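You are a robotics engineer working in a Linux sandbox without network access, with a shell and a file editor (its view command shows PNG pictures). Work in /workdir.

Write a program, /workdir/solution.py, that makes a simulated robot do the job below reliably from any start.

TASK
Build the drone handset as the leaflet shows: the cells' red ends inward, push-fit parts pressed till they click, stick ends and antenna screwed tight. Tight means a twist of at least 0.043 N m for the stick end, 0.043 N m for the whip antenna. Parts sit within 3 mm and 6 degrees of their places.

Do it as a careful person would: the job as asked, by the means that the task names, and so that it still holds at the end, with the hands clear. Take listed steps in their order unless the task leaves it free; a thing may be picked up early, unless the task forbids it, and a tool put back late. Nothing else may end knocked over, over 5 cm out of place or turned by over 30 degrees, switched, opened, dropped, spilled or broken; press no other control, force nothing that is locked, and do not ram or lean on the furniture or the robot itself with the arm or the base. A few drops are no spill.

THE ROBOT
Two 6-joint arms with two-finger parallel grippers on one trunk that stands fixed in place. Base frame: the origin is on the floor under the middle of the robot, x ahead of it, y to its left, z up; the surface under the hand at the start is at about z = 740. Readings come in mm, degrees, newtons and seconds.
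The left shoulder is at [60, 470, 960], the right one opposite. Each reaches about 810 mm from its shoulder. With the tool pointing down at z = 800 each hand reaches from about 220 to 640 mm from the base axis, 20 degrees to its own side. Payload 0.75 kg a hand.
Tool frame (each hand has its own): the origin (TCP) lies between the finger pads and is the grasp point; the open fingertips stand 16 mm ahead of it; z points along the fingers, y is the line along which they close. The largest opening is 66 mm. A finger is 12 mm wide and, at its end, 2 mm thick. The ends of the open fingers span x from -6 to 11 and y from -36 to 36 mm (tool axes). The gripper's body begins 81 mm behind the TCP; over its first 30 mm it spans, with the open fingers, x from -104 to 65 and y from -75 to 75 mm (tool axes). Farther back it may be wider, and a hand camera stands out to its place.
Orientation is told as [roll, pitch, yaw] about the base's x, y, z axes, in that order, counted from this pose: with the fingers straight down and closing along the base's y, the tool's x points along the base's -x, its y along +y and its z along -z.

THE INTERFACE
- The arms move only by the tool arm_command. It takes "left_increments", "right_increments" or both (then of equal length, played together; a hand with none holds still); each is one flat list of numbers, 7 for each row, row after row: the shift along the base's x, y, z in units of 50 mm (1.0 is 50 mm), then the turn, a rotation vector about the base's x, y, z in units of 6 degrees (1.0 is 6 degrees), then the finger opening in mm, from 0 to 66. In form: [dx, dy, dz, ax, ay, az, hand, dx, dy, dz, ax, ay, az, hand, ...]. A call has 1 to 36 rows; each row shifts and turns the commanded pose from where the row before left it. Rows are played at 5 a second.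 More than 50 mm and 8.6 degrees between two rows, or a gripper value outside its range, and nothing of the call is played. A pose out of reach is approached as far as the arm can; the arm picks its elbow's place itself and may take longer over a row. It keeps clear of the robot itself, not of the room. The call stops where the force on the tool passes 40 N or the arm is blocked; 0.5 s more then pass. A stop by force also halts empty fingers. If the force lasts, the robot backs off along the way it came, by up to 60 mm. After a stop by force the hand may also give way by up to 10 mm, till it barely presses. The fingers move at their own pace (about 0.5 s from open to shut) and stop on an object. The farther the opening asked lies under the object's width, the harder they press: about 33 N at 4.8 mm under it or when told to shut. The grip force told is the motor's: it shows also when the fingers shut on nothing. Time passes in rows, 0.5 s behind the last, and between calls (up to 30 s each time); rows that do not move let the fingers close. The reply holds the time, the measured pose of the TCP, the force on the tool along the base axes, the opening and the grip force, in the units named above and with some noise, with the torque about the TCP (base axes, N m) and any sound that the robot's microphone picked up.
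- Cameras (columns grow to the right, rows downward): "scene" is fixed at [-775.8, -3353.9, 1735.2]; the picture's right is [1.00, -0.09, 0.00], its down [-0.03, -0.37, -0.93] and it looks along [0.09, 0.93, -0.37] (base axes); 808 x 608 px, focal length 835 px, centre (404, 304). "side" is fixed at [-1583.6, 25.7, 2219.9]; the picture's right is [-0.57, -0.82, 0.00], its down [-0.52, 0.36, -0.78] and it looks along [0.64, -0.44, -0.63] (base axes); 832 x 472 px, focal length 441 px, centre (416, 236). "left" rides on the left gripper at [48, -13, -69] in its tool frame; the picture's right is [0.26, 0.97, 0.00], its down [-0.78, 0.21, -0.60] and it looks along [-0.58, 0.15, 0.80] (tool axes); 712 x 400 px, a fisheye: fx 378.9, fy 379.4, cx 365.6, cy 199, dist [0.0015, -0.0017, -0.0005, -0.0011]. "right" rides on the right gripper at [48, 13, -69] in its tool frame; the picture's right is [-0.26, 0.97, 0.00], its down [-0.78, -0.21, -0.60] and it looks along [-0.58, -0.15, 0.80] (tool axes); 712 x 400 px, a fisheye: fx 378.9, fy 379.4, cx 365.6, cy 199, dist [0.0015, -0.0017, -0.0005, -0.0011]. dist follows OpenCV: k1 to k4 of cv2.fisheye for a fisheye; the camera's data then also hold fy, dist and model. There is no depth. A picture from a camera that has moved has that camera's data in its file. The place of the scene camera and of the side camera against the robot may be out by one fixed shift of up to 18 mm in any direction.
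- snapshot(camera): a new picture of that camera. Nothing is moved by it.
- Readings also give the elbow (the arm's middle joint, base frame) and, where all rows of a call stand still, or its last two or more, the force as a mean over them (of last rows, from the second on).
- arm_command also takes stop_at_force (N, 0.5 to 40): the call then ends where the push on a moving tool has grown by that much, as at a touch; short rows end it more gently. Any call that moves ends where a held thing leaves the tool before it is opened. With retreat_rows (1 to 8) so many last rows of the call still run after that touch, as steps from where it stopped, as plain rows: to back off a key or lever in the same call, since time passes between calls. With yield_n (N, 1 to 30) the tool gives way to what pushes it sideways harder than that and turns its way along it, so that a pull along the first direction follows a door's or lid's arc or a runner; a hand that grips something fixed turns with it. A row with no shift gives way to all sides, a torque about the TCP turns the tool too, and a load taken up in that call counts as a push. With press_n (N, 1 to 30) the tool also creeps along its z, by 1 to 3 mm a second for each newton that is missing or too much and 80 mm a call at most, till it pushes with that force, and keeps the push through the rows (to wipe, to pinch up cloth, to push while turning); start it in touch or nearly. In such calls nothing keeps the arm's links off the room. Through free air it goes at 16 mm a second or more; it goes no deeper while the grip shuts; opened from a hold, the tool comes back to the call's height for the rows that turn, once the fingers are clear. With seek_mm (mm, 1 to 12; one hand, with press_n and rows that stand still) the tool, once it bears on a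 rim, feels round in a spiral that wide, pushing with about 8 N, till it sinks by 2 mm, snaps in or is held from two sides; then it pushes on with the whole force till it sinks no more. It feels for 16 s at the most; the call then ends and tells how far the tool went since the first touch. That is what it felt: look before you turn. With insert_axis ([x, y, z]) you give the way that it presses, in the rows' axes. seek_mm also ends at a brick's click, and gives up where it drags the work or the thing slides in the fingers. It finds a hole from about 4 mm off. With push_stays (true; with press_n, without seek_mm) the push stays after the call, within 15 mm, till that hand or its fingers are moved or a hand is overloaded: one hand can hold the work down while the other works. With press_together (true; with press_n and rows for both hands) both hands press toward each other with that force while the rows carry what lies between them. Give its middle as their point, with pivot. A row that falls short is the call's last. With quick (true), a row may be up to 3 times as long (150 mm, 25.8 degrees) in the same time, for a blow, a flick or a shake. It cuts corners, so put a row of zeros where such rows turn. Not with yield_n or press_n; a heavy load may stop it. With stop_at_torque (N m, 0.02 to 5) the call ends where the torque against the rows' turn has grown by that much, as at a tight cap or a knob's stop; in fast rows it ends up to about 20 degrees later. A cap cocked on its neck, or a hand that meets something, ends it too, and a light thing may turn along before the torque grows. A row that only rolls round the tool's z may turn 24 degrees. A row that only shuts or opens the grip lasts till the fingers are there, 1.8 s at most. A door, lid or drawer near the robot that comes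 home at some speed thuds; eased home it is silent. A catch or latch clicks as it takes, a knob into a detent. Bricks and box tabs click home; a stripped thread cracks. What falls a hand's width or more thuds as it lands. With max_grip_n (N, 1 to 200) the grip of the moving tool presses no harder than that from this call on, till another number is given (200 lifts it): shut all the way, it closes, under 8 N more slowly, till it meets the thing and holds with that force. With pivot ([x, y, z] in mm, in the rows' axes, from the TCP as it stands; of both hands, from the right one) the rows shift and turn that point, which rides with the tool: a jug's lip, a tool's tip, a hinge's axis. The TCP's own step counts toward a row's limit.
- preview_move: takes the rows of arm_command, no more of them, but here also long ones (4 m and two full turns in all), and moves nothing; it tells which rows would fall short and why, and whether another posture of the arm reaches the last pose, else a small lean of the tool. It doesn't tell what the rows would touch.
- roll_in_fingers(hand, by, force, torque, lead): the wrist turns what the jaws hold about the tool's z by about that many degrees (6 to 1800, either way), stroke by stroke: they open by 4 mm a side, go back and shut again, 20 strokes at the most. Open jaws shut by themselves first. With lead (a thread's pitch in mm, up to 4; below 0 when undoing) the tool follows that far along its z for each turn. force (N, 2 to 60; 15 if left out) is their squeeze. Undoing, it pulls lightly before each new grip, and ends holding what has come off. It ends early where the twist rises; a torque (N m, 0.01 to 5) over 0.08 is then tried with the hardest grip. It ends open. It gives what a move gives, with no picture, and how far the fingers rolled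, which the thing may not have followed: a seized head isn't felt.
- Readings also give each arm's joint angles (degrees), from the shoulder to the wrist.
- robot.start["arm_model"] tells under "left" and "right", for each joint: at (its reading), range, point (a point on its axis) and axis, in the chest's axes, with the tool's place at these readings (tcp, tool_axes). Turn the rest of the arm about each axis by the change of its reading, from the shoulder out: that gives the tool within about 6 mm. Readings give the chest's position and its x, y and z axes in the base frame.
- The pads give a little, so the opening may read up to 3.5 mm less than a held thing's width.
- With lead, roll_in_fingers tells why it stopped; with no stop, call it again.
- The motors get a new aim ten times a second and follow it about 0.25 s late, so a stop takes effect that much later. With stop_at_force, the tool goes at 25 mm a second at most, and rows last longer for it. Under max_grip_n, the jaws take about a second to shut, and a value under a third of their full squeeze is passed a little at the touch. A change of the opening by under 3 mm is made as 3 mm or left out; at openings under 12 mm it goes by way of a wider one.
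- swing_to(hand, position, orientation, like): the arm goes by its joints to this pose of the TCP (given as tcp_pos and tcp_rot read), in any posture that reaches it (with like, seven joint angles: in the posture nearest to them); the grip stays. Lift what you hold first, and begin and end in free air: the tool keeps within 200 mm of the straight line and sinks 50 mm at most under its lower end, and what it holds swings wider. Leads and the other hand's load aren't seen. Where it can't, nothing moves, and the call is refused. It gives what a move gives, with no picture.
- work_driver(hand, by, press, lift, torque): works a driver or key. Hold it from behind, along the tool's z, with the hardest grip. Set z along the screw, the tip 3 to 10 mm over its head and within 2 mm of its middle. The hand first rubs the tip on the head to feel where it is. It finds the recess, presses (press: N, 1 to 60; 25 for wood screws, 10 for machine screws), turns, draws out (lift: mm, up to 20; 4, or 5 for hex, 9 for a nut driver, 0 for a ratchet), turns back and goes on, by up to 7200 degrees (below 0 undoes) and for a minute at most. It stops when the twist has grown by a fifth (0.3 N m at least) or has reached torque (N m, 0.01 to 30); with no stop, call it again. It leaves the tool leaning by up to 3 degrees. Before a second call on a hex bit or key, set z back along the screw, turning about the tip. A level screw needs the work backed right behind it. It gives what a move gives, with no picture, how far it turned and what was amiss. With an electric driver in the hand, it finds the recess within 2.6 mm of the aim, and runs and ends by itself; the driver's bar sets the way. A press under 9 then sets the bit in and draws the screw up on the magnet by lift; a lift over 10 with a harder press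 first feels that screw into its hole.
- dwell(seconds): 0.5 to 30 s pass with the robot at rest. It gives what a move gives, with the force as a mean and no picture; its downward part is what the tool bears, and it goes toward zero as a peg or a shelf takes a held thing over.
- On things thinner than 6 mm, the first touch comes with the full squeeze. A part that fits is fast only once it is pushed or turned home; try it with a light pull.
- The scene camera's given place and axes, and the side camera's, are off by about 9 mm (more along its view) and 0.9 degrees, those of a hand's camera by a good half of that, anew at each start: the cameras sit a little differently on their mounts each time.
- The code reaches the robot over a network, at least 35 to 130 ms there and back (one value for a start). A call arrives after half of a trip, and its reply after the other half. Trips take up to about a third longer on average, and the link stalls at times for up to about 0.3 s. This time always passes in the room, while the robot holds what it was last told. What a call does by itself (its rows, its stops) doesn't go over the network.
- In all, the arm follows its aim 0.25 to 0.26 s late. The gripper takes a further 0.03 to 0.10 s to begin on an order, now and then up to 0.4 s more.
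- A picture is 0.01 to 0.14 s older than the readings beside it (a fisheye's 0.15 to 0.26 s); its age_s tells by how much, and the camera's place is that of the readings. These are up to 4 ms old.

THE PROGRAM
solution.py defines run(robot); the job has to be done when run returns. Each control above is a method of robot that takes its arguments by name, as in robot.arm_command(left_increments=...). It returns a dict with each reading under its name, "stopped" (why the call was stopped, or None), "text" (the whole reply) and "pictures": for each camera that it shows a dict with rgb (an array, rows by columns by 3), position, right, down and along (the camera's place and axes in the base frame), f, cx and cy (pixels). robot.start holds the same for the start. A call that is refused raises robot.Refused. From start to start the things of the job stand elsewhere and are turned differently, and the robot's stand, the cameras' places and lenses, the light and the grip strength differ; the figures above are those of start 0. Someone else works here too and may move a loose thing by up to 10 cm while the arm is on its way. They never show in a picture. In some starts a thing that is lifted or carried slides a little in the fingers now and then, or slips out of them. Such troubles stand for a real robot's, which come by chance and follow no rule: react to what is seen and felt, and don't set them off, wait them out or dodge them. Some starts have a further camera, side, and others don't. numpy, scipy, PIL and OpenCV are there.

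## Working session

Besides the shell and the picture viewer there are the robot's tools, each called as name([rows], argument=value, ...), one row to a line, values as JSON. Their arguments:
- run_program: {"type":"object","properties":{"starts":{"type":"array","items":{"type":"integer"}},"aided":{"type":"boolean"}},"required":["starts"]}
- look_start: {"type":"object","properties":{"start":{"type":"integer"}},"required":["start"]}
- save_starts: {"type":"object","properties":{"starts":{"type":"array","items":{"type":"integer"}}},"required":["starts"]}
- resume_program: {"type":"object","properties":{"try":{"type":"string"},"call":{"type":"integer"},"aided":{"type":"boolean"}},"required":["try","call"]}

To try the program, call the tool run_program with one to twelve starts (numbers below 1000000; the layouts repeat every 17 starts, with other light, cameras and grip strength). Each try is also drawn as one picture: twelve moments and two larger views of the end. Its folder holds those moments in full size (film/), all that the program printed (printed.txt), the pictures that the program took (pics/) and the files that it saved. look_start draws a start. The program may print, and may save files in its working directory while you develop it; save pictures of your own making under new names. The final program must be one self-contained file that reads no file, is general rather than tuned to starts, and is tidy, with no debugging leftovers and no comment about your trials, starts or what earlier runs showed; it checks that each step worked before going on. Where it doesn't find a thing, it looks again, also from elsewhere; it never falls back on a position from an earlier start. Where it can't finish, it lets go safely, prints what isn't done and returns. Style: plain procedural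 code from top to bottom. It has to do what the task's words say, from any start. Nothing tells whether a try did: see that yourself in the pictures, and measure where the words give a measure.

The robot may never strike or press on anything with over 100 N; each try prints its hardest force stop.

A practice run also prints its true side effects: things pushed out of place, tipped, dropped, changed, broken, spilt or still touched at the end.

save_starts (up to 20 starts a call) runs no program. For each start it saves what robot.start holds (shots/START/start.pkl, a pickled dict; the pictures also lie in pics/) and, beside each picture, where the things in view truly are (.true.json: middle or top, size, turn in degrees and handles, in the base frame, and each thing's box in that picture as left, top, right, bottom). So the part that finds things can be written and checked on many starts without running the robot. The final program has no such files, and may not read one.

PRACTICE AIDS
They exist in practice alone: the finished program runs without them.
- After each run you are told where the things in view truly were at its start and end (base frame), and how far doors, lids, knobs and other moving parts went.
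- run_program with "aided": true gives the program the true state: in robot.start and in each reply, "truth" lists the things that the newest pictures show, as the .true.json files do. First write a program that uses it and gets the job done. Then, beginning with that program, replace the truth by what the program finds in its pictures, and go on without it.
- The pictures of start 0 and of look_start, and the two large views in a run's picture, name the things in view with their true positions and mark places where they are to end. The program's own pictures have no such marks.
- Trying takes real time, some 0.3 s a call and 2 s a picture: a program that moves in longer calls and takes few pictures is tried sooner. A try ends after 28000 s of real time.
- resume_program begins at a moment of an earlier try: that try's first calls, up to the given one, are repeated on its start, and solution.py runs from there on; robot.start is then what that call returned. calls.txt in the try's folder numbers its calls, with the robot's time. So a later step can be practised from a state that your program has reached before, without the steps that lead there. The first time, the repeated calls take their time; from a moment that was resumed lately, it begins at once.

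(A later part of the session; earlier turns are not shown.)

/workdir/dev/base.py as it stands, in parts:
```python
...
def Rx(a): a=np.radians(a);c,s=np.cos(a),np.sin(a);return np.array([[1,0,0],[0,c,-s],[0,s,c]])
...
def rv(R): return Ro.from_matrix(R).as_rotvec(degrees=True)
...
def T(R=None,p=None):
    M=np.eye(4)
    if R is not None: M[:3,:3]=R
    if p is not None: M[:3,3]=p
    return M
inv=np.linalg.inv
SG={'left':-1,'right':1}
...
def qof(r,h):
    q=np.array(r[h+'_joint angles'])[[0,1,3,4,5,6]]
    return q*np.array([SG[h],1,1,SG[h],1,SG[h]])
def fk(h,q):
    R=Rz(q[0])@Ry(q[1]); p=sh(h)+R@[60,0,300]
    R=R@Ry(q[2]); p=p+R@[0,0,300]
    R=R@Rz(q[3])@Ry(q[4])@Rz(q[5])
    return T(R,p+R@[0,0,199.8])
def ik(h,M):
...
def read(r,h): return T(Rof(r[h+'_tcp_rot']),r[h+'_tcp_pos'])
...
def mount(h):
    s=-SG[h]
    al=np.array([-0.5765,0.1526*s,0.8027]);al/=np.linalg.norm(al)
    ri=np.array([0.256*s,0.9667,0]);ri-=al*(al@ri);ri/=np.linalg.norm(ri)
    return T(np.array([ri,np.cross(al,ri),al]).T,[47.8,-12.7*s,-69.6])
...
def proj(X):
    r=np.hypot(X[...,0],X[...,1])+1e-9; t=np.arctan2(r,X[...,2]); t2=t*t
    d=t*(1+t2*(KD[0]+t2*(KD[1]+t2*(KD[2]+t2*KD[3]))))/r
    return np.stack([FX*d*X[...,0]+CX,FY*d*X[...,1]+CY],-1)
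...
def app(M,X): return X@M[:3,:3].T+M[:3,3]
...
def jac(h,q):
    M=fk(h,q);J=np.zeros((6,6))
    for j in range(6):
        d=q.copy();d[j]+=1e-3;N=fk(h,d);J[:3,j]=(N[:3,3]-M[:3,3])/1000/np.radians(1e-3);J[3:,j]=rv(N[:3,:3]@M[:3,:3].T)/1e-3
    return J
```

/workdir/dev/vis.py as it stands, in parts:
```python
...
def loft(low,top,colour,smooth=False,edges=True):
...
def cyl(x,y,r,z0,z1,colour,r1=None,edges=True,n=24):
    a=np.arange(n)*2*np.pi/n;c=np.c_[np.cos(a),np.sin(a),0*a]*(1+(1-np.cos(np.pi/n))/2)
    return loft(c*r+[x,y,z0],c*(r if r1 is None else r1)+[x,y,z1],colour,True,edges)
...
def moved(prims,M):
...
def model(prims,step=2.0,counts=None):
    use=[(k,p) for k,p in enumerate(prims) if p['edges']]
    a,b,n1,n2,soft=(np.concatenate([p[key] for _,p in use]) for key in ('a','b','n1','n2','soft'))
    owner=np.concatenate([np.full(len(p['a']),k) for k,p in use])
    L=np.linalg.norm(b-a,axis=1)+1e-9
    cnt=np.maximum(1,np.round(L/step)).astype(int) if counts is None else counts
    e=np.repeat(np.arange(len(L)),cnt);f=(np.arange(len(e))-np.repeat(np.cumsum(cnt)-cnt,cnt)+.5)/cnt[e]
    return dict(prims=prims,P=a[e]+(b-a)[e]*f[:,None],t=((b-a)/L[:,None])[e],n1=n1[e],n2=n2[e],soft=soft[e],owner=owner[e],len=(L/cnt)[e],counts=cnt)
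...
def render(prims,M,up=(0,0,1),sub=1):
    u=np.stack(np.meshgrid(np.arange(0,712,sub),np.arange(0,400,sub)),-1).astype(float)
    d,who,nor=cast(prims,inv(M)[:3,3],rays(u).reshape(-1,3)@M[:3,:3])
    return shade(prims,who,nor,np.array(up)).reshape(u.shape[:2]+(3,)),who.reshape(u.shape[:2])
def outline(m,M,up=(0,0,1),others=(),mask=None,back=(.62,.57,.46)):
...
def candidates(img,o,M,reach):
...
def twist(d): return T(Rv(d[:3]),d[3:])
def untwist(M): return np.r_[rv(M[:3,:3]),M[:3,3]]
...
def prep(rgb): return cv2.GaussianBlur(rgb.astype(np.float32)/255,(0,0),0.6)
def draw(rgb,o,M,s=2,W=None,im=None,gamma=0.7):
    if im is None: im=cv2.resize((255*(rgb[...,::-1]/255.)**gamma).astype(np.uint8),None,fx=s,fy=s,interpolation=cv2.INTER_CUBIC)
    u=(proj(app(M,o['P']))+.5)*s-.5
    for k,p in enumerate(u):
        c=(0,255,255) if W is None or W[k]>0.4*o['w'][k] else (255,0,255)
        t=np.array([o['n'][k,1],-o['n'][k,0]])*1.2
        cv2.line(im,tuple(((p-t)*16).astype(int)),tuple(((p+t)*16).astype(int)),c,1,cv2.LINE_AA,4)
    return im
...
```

```bash
cd /workdir; cat > dev/cal0.py <<'E'
import sys;sys.path.insert(0,'/workdir/dev')
from fitmodel import *
from scipy.optimize import least_squares
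out={}
for s in (3,5,0,8):
    log,W=pickle.load(open(f'dev/kin{s}.pkl','rb'))
    V=[l for l in log if l['kind']=='snap' and l.get('score',0)>.45]
    def un(x): return {h:(np.r_[x[i*13:i*13+5],0],x[i*13+5:i*13+7],mount(h)@twist(x[i*13+7:i*13+13])) for i,h in enumerate(SG)},W@T(Rz(x[26]),x[27:30])
    def res(x):
        A,S=un(x);o=[]
        for l in V:
            h=l['h'];q=qof(l['r'],h);dq,sg,m=A[h];P=fk(h,q)
            w=P[:3,3]-sh(h)
            d=dq.copy();d[1]+=sg[0]*np.hypot(*w[:2])/500;d[2]+=sg[1]*np.sin(np.radians(q[1]+q[2]))
            o.append(untwist(inv(l['M'])@inv(fk(h,q+d)@m)@S)/[.15,.15,.1,.4,.4,.4])
        return np.r_[np.concatenate(o),x[:26]/np.tile([3,3,3,3,3,.5,.5,1,1,1,6,6,6],2),x[26:]/[5,20,20,10]]
    r=least_squares(res,np.zeros(30),loss='soft_l1');A,S=un(r.x)
    print(s,r.x[:13],r.x[13:26],r.x[26:],np.median(np.abs(r.fun[:-30].reshape(-1,6)),0)*1.48*[.15,.15,.1,.4,.4,.4])
    out[s]=(A,S)
pickle.dump(out,open('dev/cal0.pkl','wb'))
E
python3 dev/cal0.py
```

```text
3 [ 0.33  0.01 -0.24 -1.99 -0.02  0.08 -0.14 -0.2  -2.06  2.74  3.27  2.72  2.32] [-0.32  0.64 -0.64 -0.02  1.46 -0.47  0.28  0.15 -1.58  2.67  0.41  2.59 -7.9 ] [-0.23  3.75  0.57  4.53] [0.11 0.12 0.08 0.45 0.41 0.65]
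5 [ 1.16 -0.1   0.12 -4.14 -0.62  0.19 -0.73  0.29 -0.98  1.41  2.95 -1.05  1.98] [ -1.15   0.29  -0.37   1.7   -0.28  -0.33   0.75  -0.24  -0.71   0.57   3.1    3.01 -11.11] [-0.15  4.64  4.47  3.78] [0.13 0.16 0.08 0.34 0.44 0.45]
0 [-1.14  0.09  0.07  3.33 -0.47  0.09 -0.2  -0.03 -1.81  1.42  2.75  4.89 -0.8 ] [ 0.69  0.74 -0.75 -1.15 -0.62 -0.34  0.14 -0.4  -1.15  2.47  3.46 -3.35  7.26] [ 0.25  8.69 -8.73  3.85] [0.13 0.12 0.06 0.31 0.43 0.39]
8 [ 1.21 -0.61 -1.24 -4.49  0.92  0.19  1.09 -0.45  0.42 -0.19  6.49  1.64 -7.57] [-0.59 -0.25  0.32  0.7   0.76 -0.02  0.21 -0.27 -0.9   1.12  2.94 -1.7  -0.23] [-0.18  3.75 -1.82  6.08] [0.09 0.12 0.08 0.51 0.38 0.62]
```

```bash
cd /workdir; cat > dev/fing0.py <<'E'
import sys;sys.path.insert(0,'/workdir/dev')
from fitmodel import *
cal=pickle.load(open('dev/cal0.pkl','rb'))
ims=[]
for s,h in ((3,'left'),(3,'right')):
    L=[l for l in pickle.load(open(f'runs/007_start{s}/log.pkl','rb')) if l['kind']=='snap' and l['tag']=='gap66' and l['h']==h]
    m=cal[s][0][h][2]
    a=rv(m[:3,:3]@mount(h)[:3,:3].T);print(a)
    m=T(Rz(-a[2]))@m;print(m[:3,3])
    for side in (-1,1):
        xs=np.arange(-40,60,1/5);zs=np.arange(-80,25,1/5)
        P=np.stack(np.broadcast_arrays(xs[None],33.*side,zs[:,None]),-1)
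        u=proj(app(inv(m),P)).astype(np.float32)
        im=cv2.remap(L[0]['pic']['rgb'],u[...,0],u[...,1],cv2.INTER_CUBIC)
        im=(255*(im[...,::-1]/255.)**.5).astype(np.uint8).copy()
        for x in range(-40,60,10): cv2.line(im,((x+40)*5,0),((x+40)*5,600),(0,0,255) if x==0 else (255,200,0),1)
        for z in range(-80,25,10): cv2.line(im,(0,(z+80)*5),(600,(z+80)*5),(0,0,255) if z==0 else (255,200,0),1)
        ims.append(im)
cv2.imwrite('v/a.png',np.vstack([np.hstack(ims[:2]),np.hstack(ims[2:])]))
L=[l for l in pickle.load(open(f'runs/007_start3/log.pkl','rb')) if l['kind']=='snap' and l['tag']=='hand']
ims=[(255*(l['pic']['rgb'][::-1,::-1,::-1]/255.)**.5).astype(np.uint8)[:,100:600] for l in L[:6]]
cv2.imwrite('v/b.png',np.vstack([np.hstack(ims[i:i+3]) for i in (0,3)]))
E
python3 dev/fing0.py
```

```text
[-0.03 -0.19  3.43]
[ 44.59 -11.32 -69.36]
[-0.35  0.06  3.09]
[ 50.91  11.04 -77.49]
```

View /workdir/v/a.png

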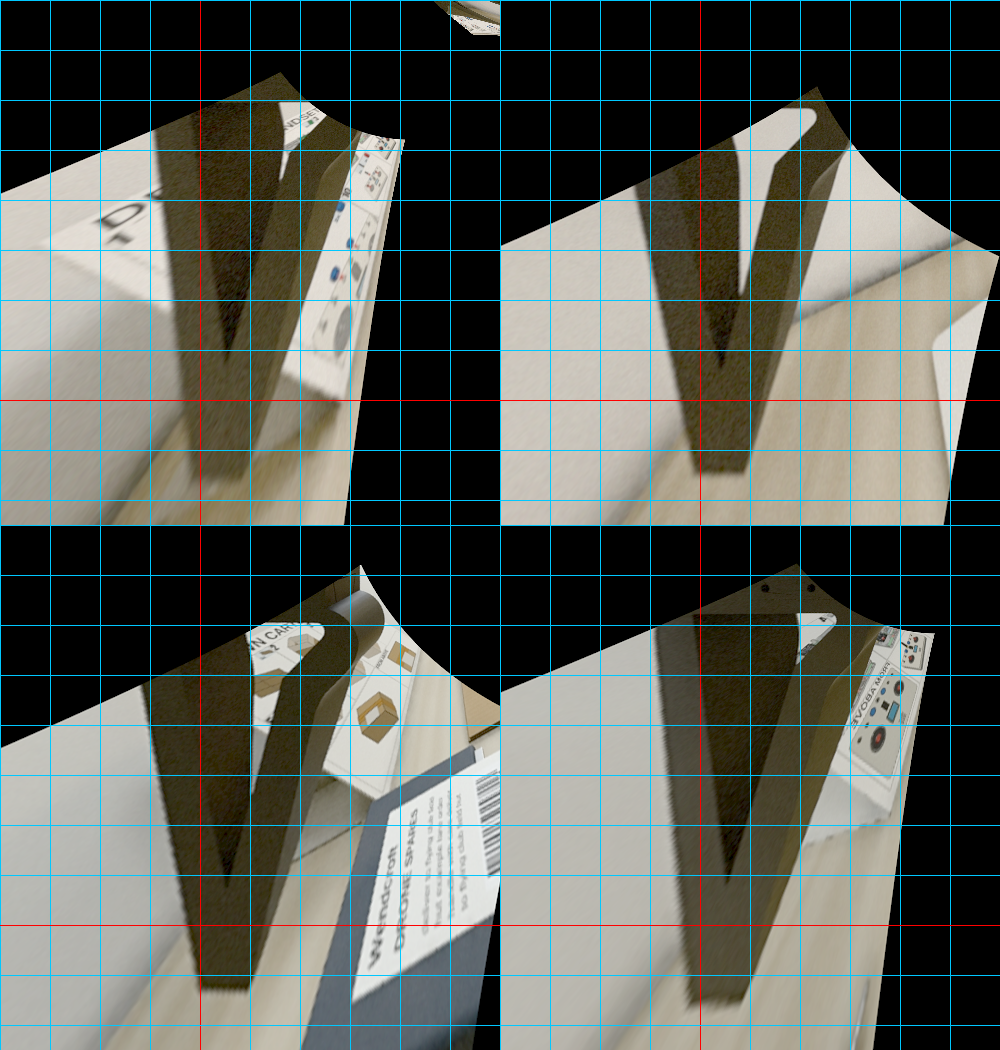

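View /workdir/v/b.png

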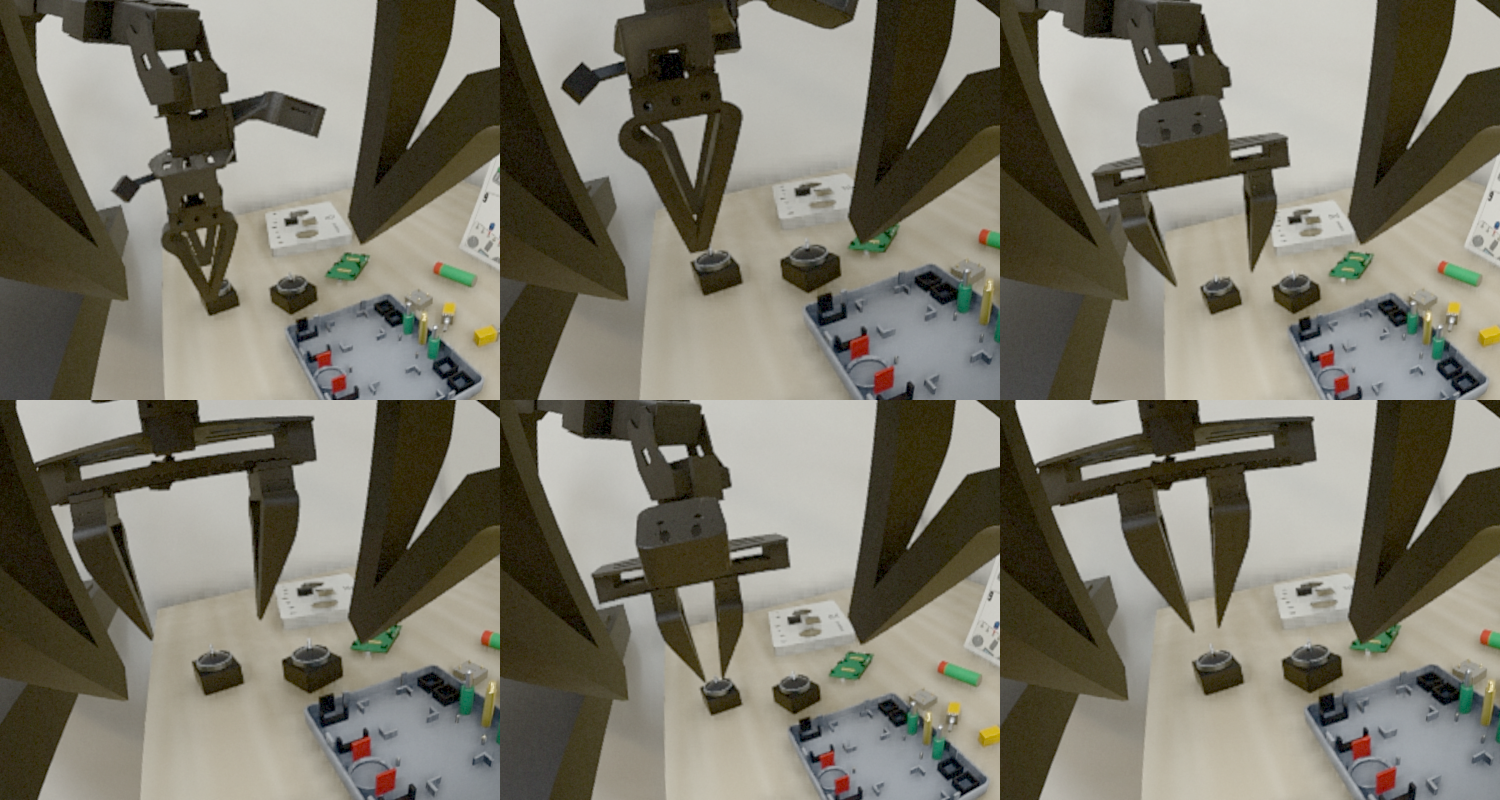

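```bash
cd /workdir; cat > dev/joint.py <<'E'
from vis import *
def joint(build,P,sd,views,rounds=(8,5,4,3,2.5),step=2.0,verbose=True):
    # build(P,view,cache)->(prims key, prims maker, M); sd: dict of free parameters with their prior spread
    P=dict(P);P0=dict(P);free=list(sd);S=np.array([sd[k] for k in free])
    for R in rounds:
        def state(Q,counts):
            cache={};out=[]
            for i,v in enumerate(views):
                key,make,M=build(Q,v)
                if key not in cache: cache[key]=model(make(),step,counts.get(key));counts[key]=cache[key]['counts']
                out.append((cache[key],M))
            return out
        counts={};st=state(P,counts)
        for v,(m,M) in zip(views,st):
            v['M']=M;v['o']=outline(m,M,**v.get('kw',{}));v['c']=candidates(v['img'],v['o'],M,R) if len(v['o']['P']) else (np.zeros((0,4)),np.zeros((0,4)))
        val=lambda st:np.concatenate([(proj(app(M,m['P'][v['o']['idx']]))*v['o']['n']).sum(1) for v,(m,M) in zip(views,st)])
        u=val(st);J=[]
        for k in free:
            Q=dict(P);Q[k]+=1e-3*sd[k];J.append((val(state(Q,counts))-u)/(1e-3*sd[k]))
        J=np.array(J).T;pos=np.vstack([v['c'][0] for v in views]);stg=np.vstack([v['c'][1] for v in views]);w0=np.concatenate([v['o']['w'] for v in views])
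        x=np.zeros(len(free));b0=np.array([P[k]-P0[k] for k in free])
        for s in np.geomspace(max(R/2,.8),.8,8):
            r=pos-(u+J@x)[:,None];w=stg*np.exp(-r*r/(2*s*s));tot=w.sum(1);e=(w*r).sum(1)/(tot+1e-9);W=w0*tot/(tot+.25)
            A=(J.T*W)@J/(.5+s)**2/2+np.diag(1/S**2);x+=np.linalg.solve(A,J.T@(W*e)/(.5+s)**2/2-(x+b0)/S**2)
        for k,d in zip(free,x): P[k]+=d
    k=0
    for v in views:
        n=len(v['o']['P']);v['W']=W[k:k+n];v['e']=e[k:k+n];k+=n;v['M']=build(P,v)[2]
    err=np.sqrt(np.diag(inv(A)))
    if verbose:
        print(' '.join(f'{k}={P[k]:.3g}({e:.2f})' for k,e in zip(free,err) if not k.startswith('_')))
        print('rms',[round(float(np.sqrt((v['W']*v['e']**2).sum()/(v['W'].sum()+1e-9))),2) for v in views]);print('frac',[round(float(v['W'].sum()/(v['o']['w'].sum()+1e-9)),2) for v in views])
    return P
E
cat > dev/fing1.py <<'E'
import sys;sys.path.insert(0,'/workdir/dev')
from joint import *
cal=pickle.load(open('dev/cal0.pkl','rb'))
F=dict(xa=-1.2,xb=9.4,zt=15,sa=.155,sb=.27,xw=5,zw=-6,sw=.13,sv=.27,t0=.5,k=.28,kx=0,y0=0,hx=22,hz=-55,hr=10,ht=18)
DARK=(.13,.12,.09)
def fingers(P,gap):
    g=type('o',(),P);out=[]
    back=lambda z:(g.xa-g.sa*(g.zt-z),z);front=lambda z:(g.xb+g.sb*(g.zt-z),z)
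    for s in(-1,1):
        def slab(poly,edges=True):
            p=np.array(poly);y=gap/2+g.y0+0*p[:,0]
            return loft(np.c_[p[:,0],s*y,p[:,1]],np.c_[p[:,0],s*(y+g.t0+g.k*(g.zt-p[:,1])+g.kx*(p[:,0]-4)),p[:,1]],DARK,edges=edges)
        out+=[slab([back(g.zt),front(g.zt),front(g.zw),back(g.zw)]),slab([back(g.zw),(g.xw,g.zw),(g.xw-g.sw*(g.zw+38),-38),back(-38)]),slab([(g.xw,g.zw),front(g.zw),front(-38),(g.xw+g.sv*(g.zw+38),-38)])]
        out+=[slab([back(-38),(g.xw-g.sw*(g.zw+38),-38),(g.xw-g.sw*(g.zw+65),-65),back(-65)],False),slab([(g.xw+g.sv*(g.zw+38),-38),front(-38),front(-50),(g.xw+g.sv*(g.zw+50),-50)],False)]
        out+=moved([cyl(g.hx,-g.hz,g.hr,s*gap/2,s*(gap/2+g.ht),DARK,edges=False)],T(Rx(-90)))
    return out
views=[];P=dict(F);sd=dict(xa=2,xb=2,zt=2,sa=.05,sb=.05,xw=2,zw=3,sw=.05,sv=.05,t0=1,k=.1,kx=.1,y0=1)
for s in (3,5):
    A=pickle.load(open(f'runs/007_start{s}/log.pkl','rb'))
    for h in SG:
        for l in [l for l in A if l['kind']=='snap' and l['tag'].startswith('gap') and l['h']==h][:4]:
            views.append(dict(rgb=l['pic']['rgb'],img=prep(l['pic']['rgb']),s=s,h=h,gap=l['r'][h+'_finger_gap'],kw=dict(up=(0,0,0))))
        a=rv(cal[s][0][h][2][:3,:3]@mount(h)[:3,:3].T)
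        for i in range(6): P[f'_{s}{h}{i}']=-a[2]*(i==2);sd[f'_{s}{h}{i}']=[.3,.3,2,.5,.5,.7][i]
def build(P,v):
    return round(v['gap']),lambda:fingers(P,v['gap']),inv(twist(np.array([P[f"_{v['s']}{v['h']}{i}"] for i in range(6)]))@cal[v['s']][0][v['h']][2])
P=joint(build,P,sd,views,rounds=(14,10,6,4,3,2.5))
print(np.array([v for k,v in P.items() if k[0]=='_']).reshape(-1,6))
ims=[]
for i in (0,3,12,14):
    v=views[i];im=draw(v['rgb'],v['o'],v['M'],s=1,W=v['W'],gamma=.5)
    r,who=render(fingers(P,v['gap']),v['M']);c,_=cv2.findContours((who>=0).astype(np.uint8),cv2.RETR_LIST,cv2.CHAIN_APPROX_NONE)
    im2=im.copy();cv2.drawContours(im2,c,-1,(0,0,255),1);ims.append(np.hstack([im[::-1,::-1],im2[::-1,::-1]]))
cv2.imwrite('v/a.png',np.vstack(ims))
E
time python3 dev/fing1.py
```

```text
xa=-8.13(0.39) xb=8.99(0.44) zt=13.9(1.57) sa=0.136(0.01) sb=0.21(0.00) xw=1.51(0.32) zw=-1.01(0.78) sw=0.304(0.01) sv=0.266(0.01) t0=-0.751(0.65) k=0.399(0.01) kx=0.0935(0.03) y0=3.13(0.06)
rms [0.47, 0.52, 0.43, 0.37, 0.54, 0.42, 0.49, 0.53, 0.51, 0.51, 0.51, 0.56, 0.56, 0.46, 0.37, 0.32]
frac [0.69, 0.66, 0.75, 0.64, 0.7, 0.68, 0.73, 0.58, 0.68, 0.66, 0.73, 0.56, 0.66, 0.66, 0.69, 0.65]
[[ 0.2  -0.16 -3.36  0.46 -0.3  -0.19]
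 [-0.08  0.06 -3.41  0.1   0.62  0.84]
 [ 0.12  0.03 -1.57  0.47 -0.33 -1.14]
 [-0.49 -0.04 -1.13 -0.38  0.67  0.36]]
real	0m7.429s
user	0m5.734s
sys	0m1.691s
```

View /workdir/v/a.png

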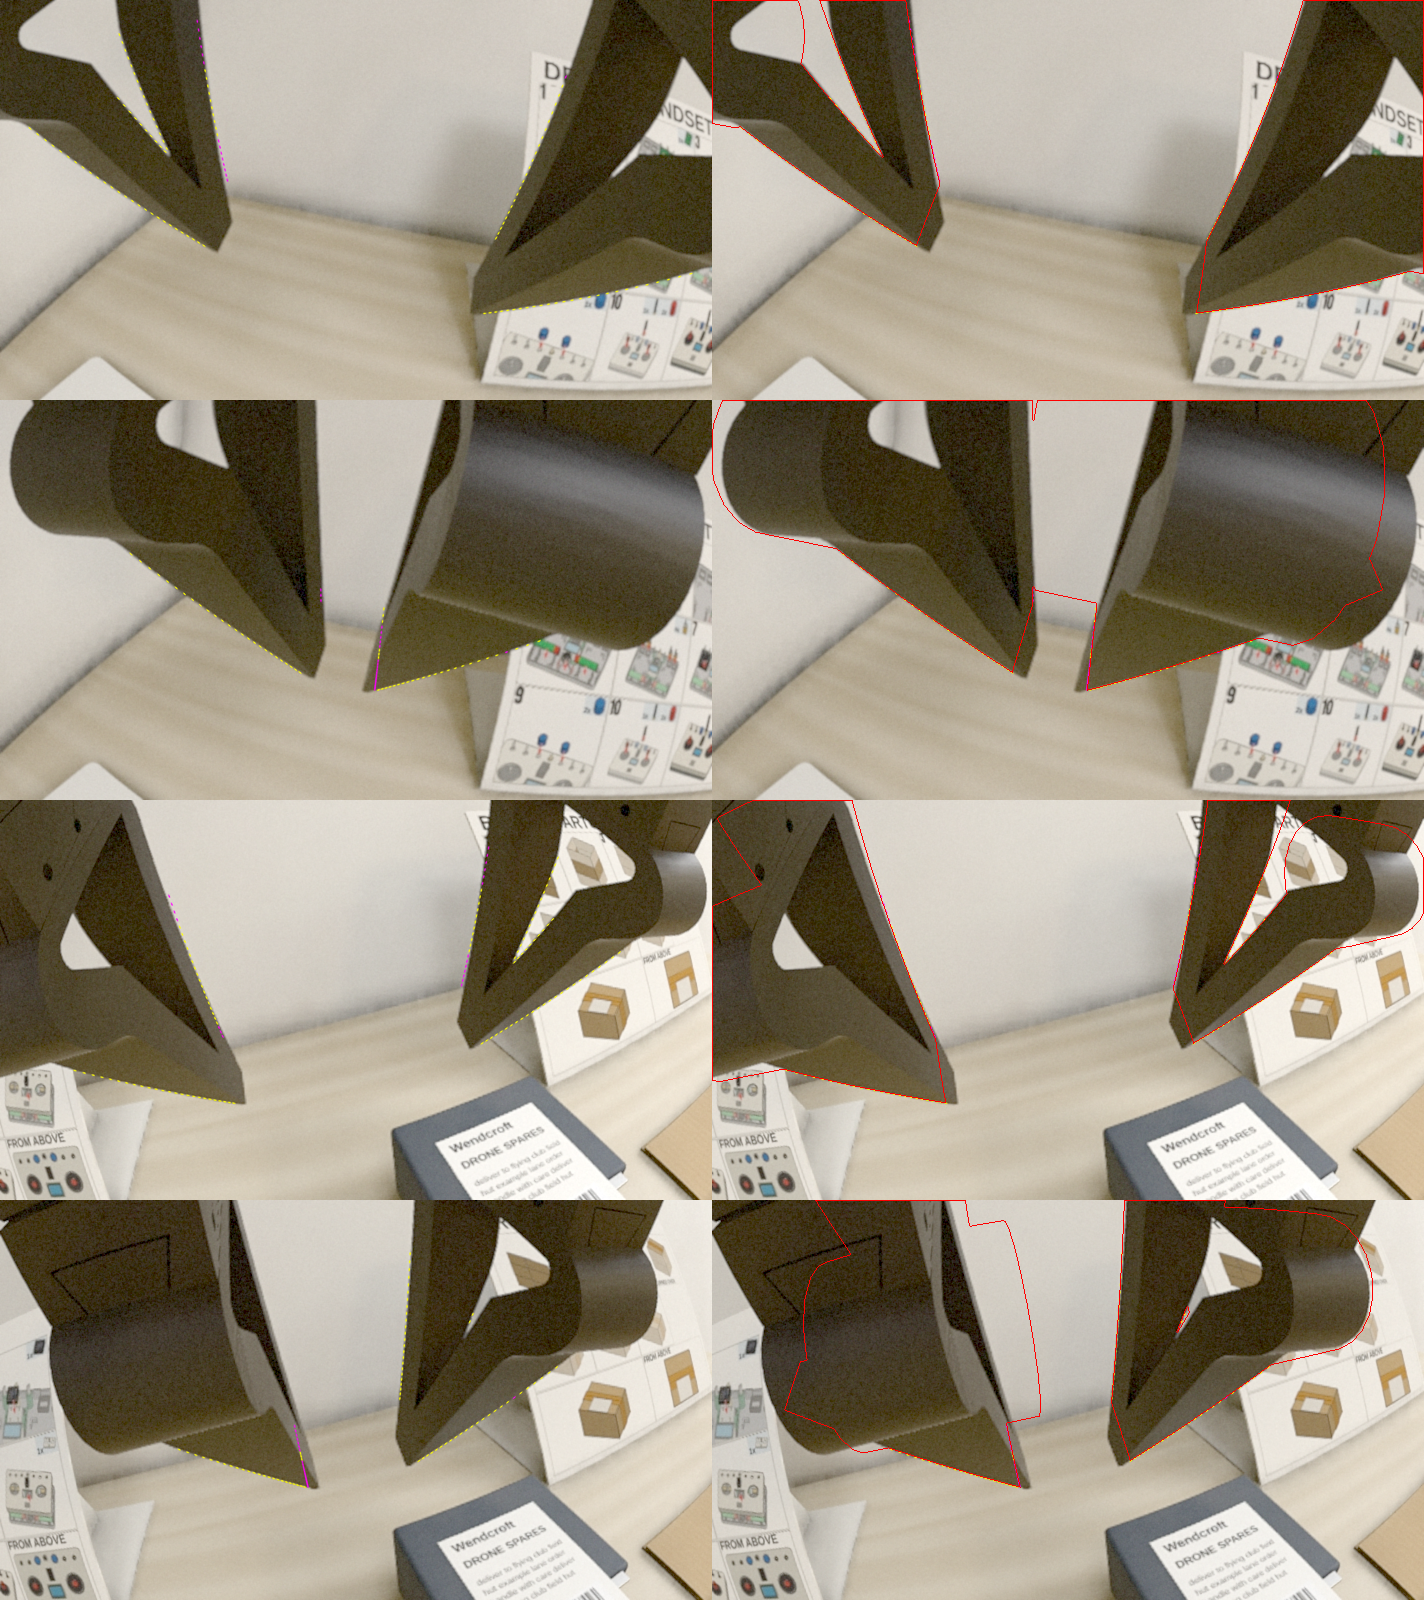

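```bash
cd /workdir; python3 - <<'E'
s=open('dev/fing1.py').read()
s=s.replace("P=joint(build,P,sd,views,rounds=(14,10,6,4,3,2.5))","""s1={k:v for k,v in sd.items() if k not in('t0','y0','kx','xa','zt')}
s1.update(xa=.5,zt=.5)
P=joint(build,P,s1,views,rounds=(8,6,4))
s1.update(xa=2,zt=2,t0=.1,y0=.3,kx=.02)
P=joint(build,P,s1,views,rounds=(3,2.5,2.5))
pickle.dump(P,open('dev/fing.pkl','wb'))""").replace("t0=.5,k=.28","t0=.6,k=.33").replace("g.t0+g.k*(g.zt-p[:,1])+g.kx*(p[:,0]-4))","g.t0+g.k*(g.zt-p[:,1])+g.kx*(p[:,0]-4)*0)").replace(",kx=.02","")
open('dev/fing1.py','w').write(s)
E
python3 dev/fing1.py; python3 -c "
import cv2;a=cv2.imread('v/a.png');cv2.imwrite('v/a.png',a[400:1600])"
```

```text
xb=9.17(0.23) sa=0.169(0.00) sb=0.195(0.00) xw=2.21(0.81) zw=-2.55(2.30) sw=0.195(0.03) sv=0.301(0.03) k=0.46(0.00) xa=-0.995(0.24) zt=15.1(0.30)
rms [0.53, 0.42, 0.51, 0.53, 0.54, 0.41, 0.43, 0.41, 0.56, 0.46, 0.54, 0.45, 0.48, 0.4, 0.49, 0.39]
frac [0.51, 0.62, 0.49, 0.61, 0.51, 0.62, 0.48, 0.5, 0.53, 0.65, 0.49, 0.53, 0.49, 0.62, 0.56, 0.64]
xb=8.54(0.27) sa=0.169(0.00) sb=0.203(0.00) xw=1.92(0.85) zw=-2.36(2.40) sw=0.191(0.03) sv=0.299(0.03) k=0.44(0.01) xa=-1.71(0.29) zt=16.4(0.42) t0=0.654(0.09) y0=0.398(0.05)
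rms [0.5, 0.39, 0.53, 0.42, 0.54, 0.44, 0.42, 0.51, 0.54, 0.45, 0.52, 0.48, 0.52, 0.38, 0.44, 0.32]
frac [0.52, 0.62, 0.48, 0.65, 0.54, 0.62, 0.5, 0.52, 0.56, 0.64, 0.48, 0.59, 0.51, 0.61, 0.58, 0.66]
[[ 0.02 -0.09 -3.42  0.37 -0.23 -0.37]
 [ 0.24  0.06 -3.25 -0.12  0.56  0.91]
 [-0.05  0.   -1.64  0.32 -0.29 -1.26]
 [-0.26  0.01 -1.05 -0.48  0.59  0.16]]
```

View /workdir/v/a.png

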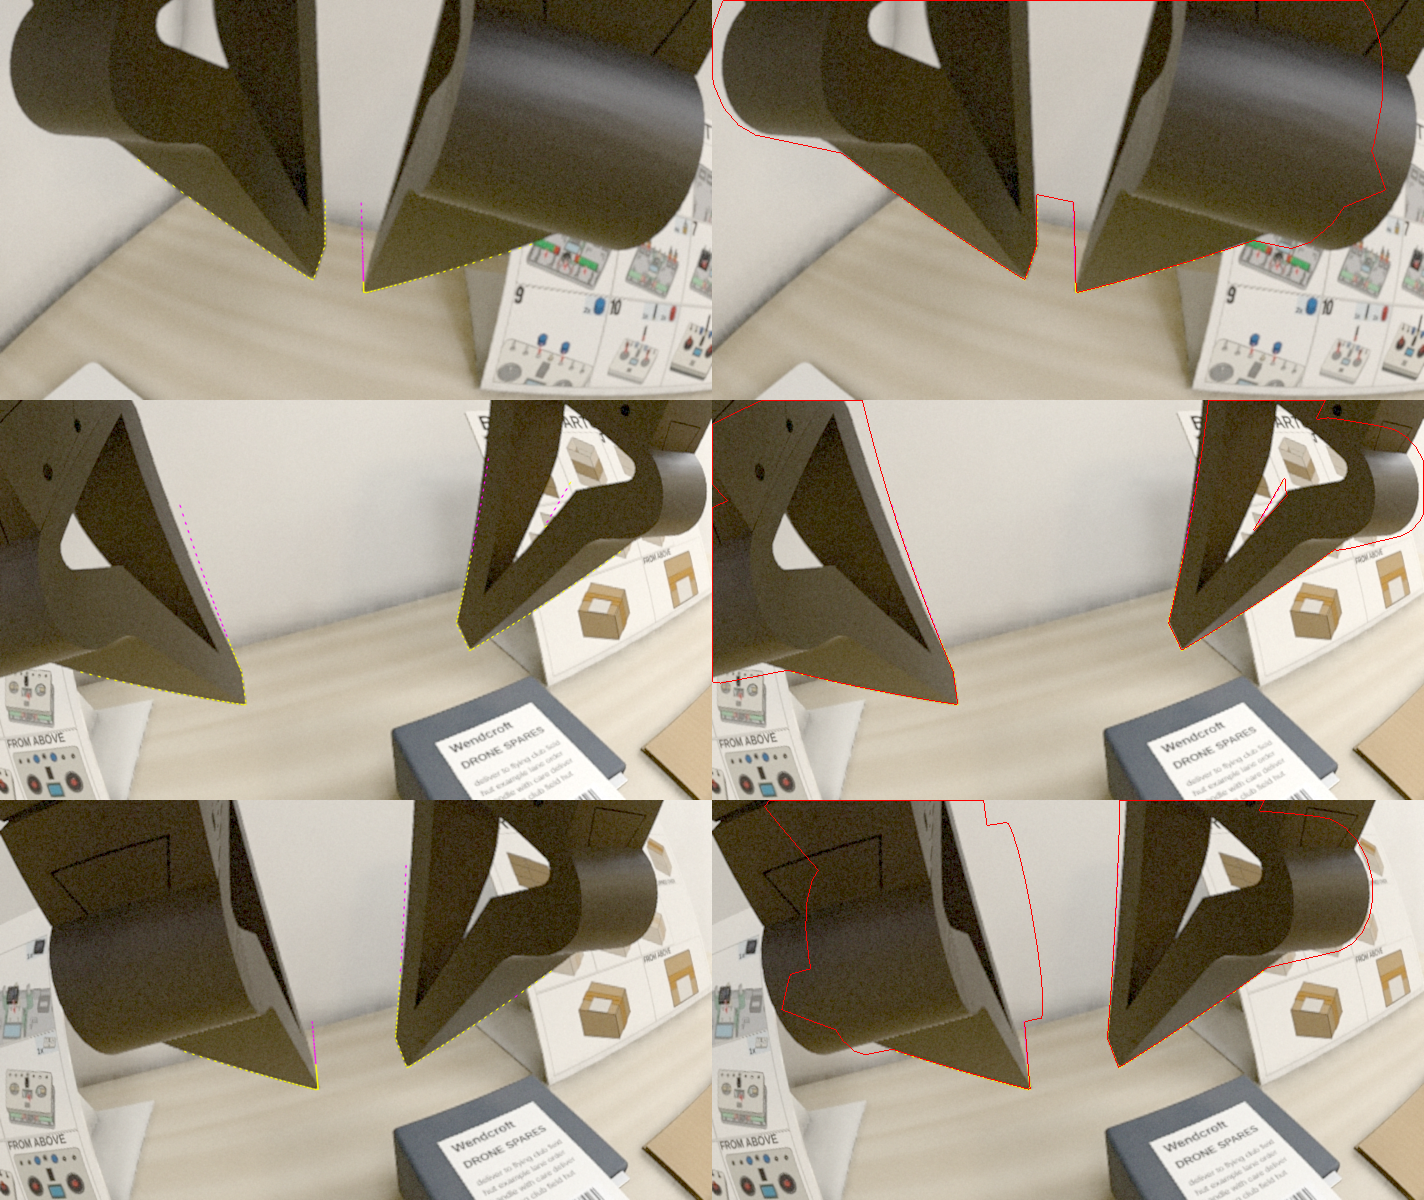

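```bash
cd /workdir; python3 - <<'E'
s=open('dev/fing1.py').read()
s=s.replace("y=gap/2+g.y0+0*p[:,0]","y=gap/2+g.y0+g.ki*(g.zt-p[:,1])").replace("t0=.6,k=.33","t0=.8,k=.3,ki=.07").replace("kx=.1,y0=1","kx=.1,y0=1,ki=.03").replace("s*gap/2,s*(gap/2+g.ht)","s*(gap/2+g.ki*70),s*(gap/2+g.ki*70+g.ht)").replace("hx=22,hz=-55,hr=10,ht=18","hx=22,hz=-54,hr=9.5,ht=17").replace("t0=.1,y0=.3","t0=.2,y0=.3")
open('dev/fing1.py','w').write(s)
E
python3 dev/fing1.py; python3 -c "
import cv2;a=cv2.imread('v/a.png');cv2.imwrite('v/a.png',a[400:1600])"
```

```text
xb=9.09(0.23) sa=0.346(0.00) sb=0.194(0.00) xw=2.64(0.58) zw=-2.25(1.90) sw=0.205(0.02) sv=0.304(0.03) k=0.367(0.00) ki=0.0971(0.00) xa=-1.27(0.23) zt=15.2(0.30)
rms [0.27, 0.28, 0.29, 0.38, 0.25, 0.22, 0.28, 0.31, 0.3, 0.33, 0.34, 0.37, 0.27, 0.26, 0.27, 0.36]
frac [0.64, 0.68, 0.73, 0.77, 0.67, 0.7, 0.78, 0.77, 0.66, 0.69, 0.76, 0.76, 0.67, 0.68, 0.73, 0.76]
xb=9.07(0.26) sa=0.355(0.01) sb=0.195(0.00) xw=2.13(0.53) zw=-1.37(1.66) sw=0.212(0.02) sv=0.314(0.03) k=0.359(0.01) ki=0.1(0.00) xa=-1.07(0.28) zt=14.9(0.39) t0=1.27(0.14) y0=-0.0774(0.04)
rms [0.24, 0.28, 0.26, 0.34, 0.22, 0.22, 0.24, 0.28, 0.29, 0.28, 0.3, 0.3, 0.23, 0.24, 0.22, 0.36]
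frac [0.63, 0.66, 0.71, 0.76, 0.66, 0.68, 0.75, 0.78, 0.65, 0.66, 0.74, 0.77, 0.66, 0.67, 0.7, 0.73]
[[-0.13 -0.04 -3.48  0.37 -0.26 -0.28]
 [ 0.27  0.04 -3.25 -0.03  0.58  0.75]
 [-0.11 -0.02 -1.69  0.43 -0.36 -1.49]
 [-0.11  0.04 -1.01 -0.51  0.59  0.34]]
```

View /workdir/v/a.png

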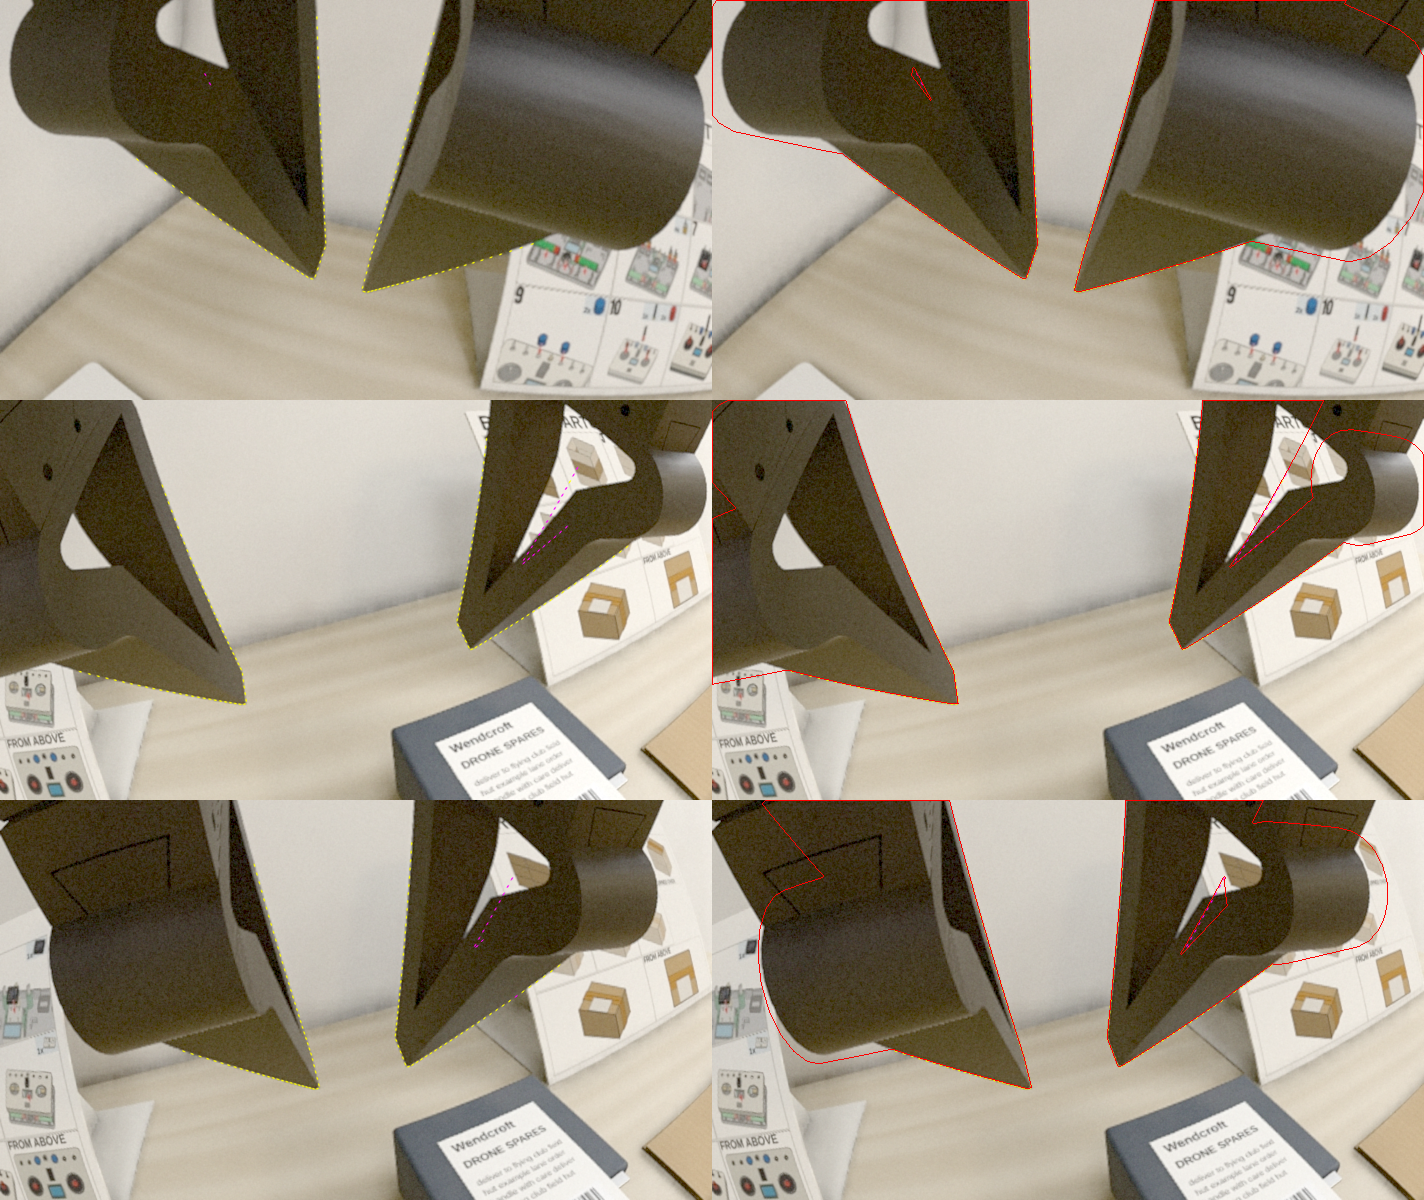

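```bash
cd /workdir; cat > dev/stiff.py <<'E'
import sys;sys.path.insert(0,'/workdir/dev')
from base import *
from scipy.optimize import least_squares
for s in (3,5,0,8):
  log,W=pickle.load(open(f'dev/kin{s}.pkl','rb'))
  for h in SG:
    L=[l for l in log if l['kind']=='move' and l['h']==h and 'cmd' in l]
    qc=np.array([ik(h,l['cmd']) for l in L]);q=np.array([qof(l['r'],h) for l in L])
    tau=np.array([jac(h,x).T@np.r_[l['r'].get(h+'_mean force',l['r'][h+'_ft_force']),l['r'][h+'_moment']] for x,l in zip(q,L)])
    e=qc-q;sg=np.sign(np.diff(q,axis=0,prepend=q[:1]));big=np.abs(np.diff(q,axis=0,prepend=q[:1]))>.4
    Z=np.array([fk(h,x)[:3,2] for x in q]);out=[]
    for j in range(6):
        ax=np.array([jac(h,x)[3:,j] for x in q])
        tz=np.cross(Z,[0,0,-1.]);g3=(tz*ax).sum(1)
        cols={0:[],1:[np.sin(np.radians(q[:,1]+11.3)),np.sin(np.radians(q[:,1]+q[:,2])),g3],2:[np.sin(np.radians(q[:,1]+q[:,2])),g3],3:[g3],4:[g3],5:[]}[j]
        A=np.c_[tuple([np.ones(len(q)),sg[:,j]]+cols)][big[:,j]]
        r=least_squares(lambda x:A@x-e[big[:,j],j],np.zeros(A.shape[1]),loss='soft_l1',f_scale=.05)
        res=e[:,j]-np.c_[tuple([np.ones(len(q)),0*sg[:,j]]+cols)]@r.x
        k=-(tau[:,j]@res)/(res@res)
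        out.append(f"j{j} {np.round(r.x,2)} sd{np.median(np.abs(r.fun))*1.5:.2f} K{k:.2f}")
    print(s,h[0],' | '.join(out))
E
python3 dev/stiff.py
```

```text
3 l j0 [-0.35  0.21] sd0.41 K0.33 | j1 [ 0.74  0.74 -1.03 -0.31  1.15] sd0.54 K-0.18 | j2 [ 6.93  0.5  -7.74 -3.05] sd0.93 K0.67 | j3 [ 0.94  0.13 -1.8 ] sd0.52 K0.04 | j4 [-1.15 -0.58 -3.12] sd1.38 K0.12 | j5 [-0.48 -0.06] sd0.63 K0.02
3 r j0 [0.35 0.2 ] sd0.12 K0.80 | j1 [-9.49  0.71 -3.71 12.34  2.74] sd0.27 K-0.24 | j2 [ 18.47   0.33 -19.65  -4.17] sd0.76 K0.57 | j3 [-0.95  0.27  0.32] sd0.31 K0.03 | j4 [-0.41  0.42  0.92] sd1.45 K-0.21 | j5 [0.69 0.36] sd0.40 K0.06
5 l j0 [-0.2   0.24] sd0.43 K0.49 | j1 [ 0.76  0.62  0.06 -1.14  0.05] sd0.63 K0.04 | j2 [ 3.78  0.39 -4.17  0.42] sd1.40 K0.28 | j3 [ 0.64  0.33 -0.28] sd0.71 K0.02 | j4 [-1.77  0.13 -3.41] sd2.37 K-0.26 | j5 [-0.41  0.03] sd0.70 K0.01
5 r j0 [0.42 0.22] sd0.21 K0.29 | j1 [ 0.55  1.25 -6.75  3.8   2.36] sd0.54 K-0.23 | j2 [-2.3   1.02  3.63 -3.04] sd1.09 K1.54 | j3 [-1.1   0.29 -0.09] sd0.52 K-0.01 | j4 [-1.04  0.19  0.26] sd1.36 K-0.79 | j5 [0.77 0.2 ] sd0.52 K0.05
0 l j0 [-0.22  0.18] sd0.22 K0.86 | j1 [ 3.98  0.72 -1.42 -3.92  0.77] sd0.97 K0.11 | j2 [-2.64  0.71  3.27 -0.19] sd1.47 K0.04 | j3 [ 0.4  -0.13 -1.5 ] sd0.72 K0.06 | j4 [-0.83 -0.35 -0.96] sd1.95 K0.10 | j5 [-0.25 -0.07] sd0.56 K-0.00
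0 r j0 [0.39 0.13] sd0.16 K0.64 | j1 [ 5.48  0.75 -2.25 -4.4  -0.49] sd0.81 K-0.38 | j2 [ 16.96  -0.16 -16.27  -7.97] sd1.61 K0.34 | j3 [-1.22  0.2  -0.2 ] sd0.48 K0.06 | j4 [-1.47  0.68  5.4 ] sd1.17 K-0.19 | j5 [0.73 0.15] sd0.61 K0.03
8 l j0 [-0.32  0.2 ] sd0.25 K0.36 | j1 [-1.93  0.56 -0.86  2.55  1.49] sd0.64 K0.02 | j2 [ 7.03  0.51 -7.82 -1.73] sd1.05 K0.62 | j3 [ 0.66  0.02 -0.66] sd0.51 K-0.02 | j4 [-0.73  0.95  1.36] sd1.63 K-0.26 | j5 [-0.41  0.14] sd0.61 K0.01
8 r j0 [0.32 0.2 ] sd0.07 K0.61 | j1 [ 4.88  0.53  4.07 -9.13 -0.27] sd0.48 K0.23 | j2 [ 0.31  0.16 -1.13  3.41] sd1.29 K-0.16 | j3 [-1.06  0.09 -0.47] sd0.28 K0.04 | j4 [-0.19 -0.14 -1.72] sd1.12 K0.44 | j5 [0.66 0.26] sd0.35 K0.08
```

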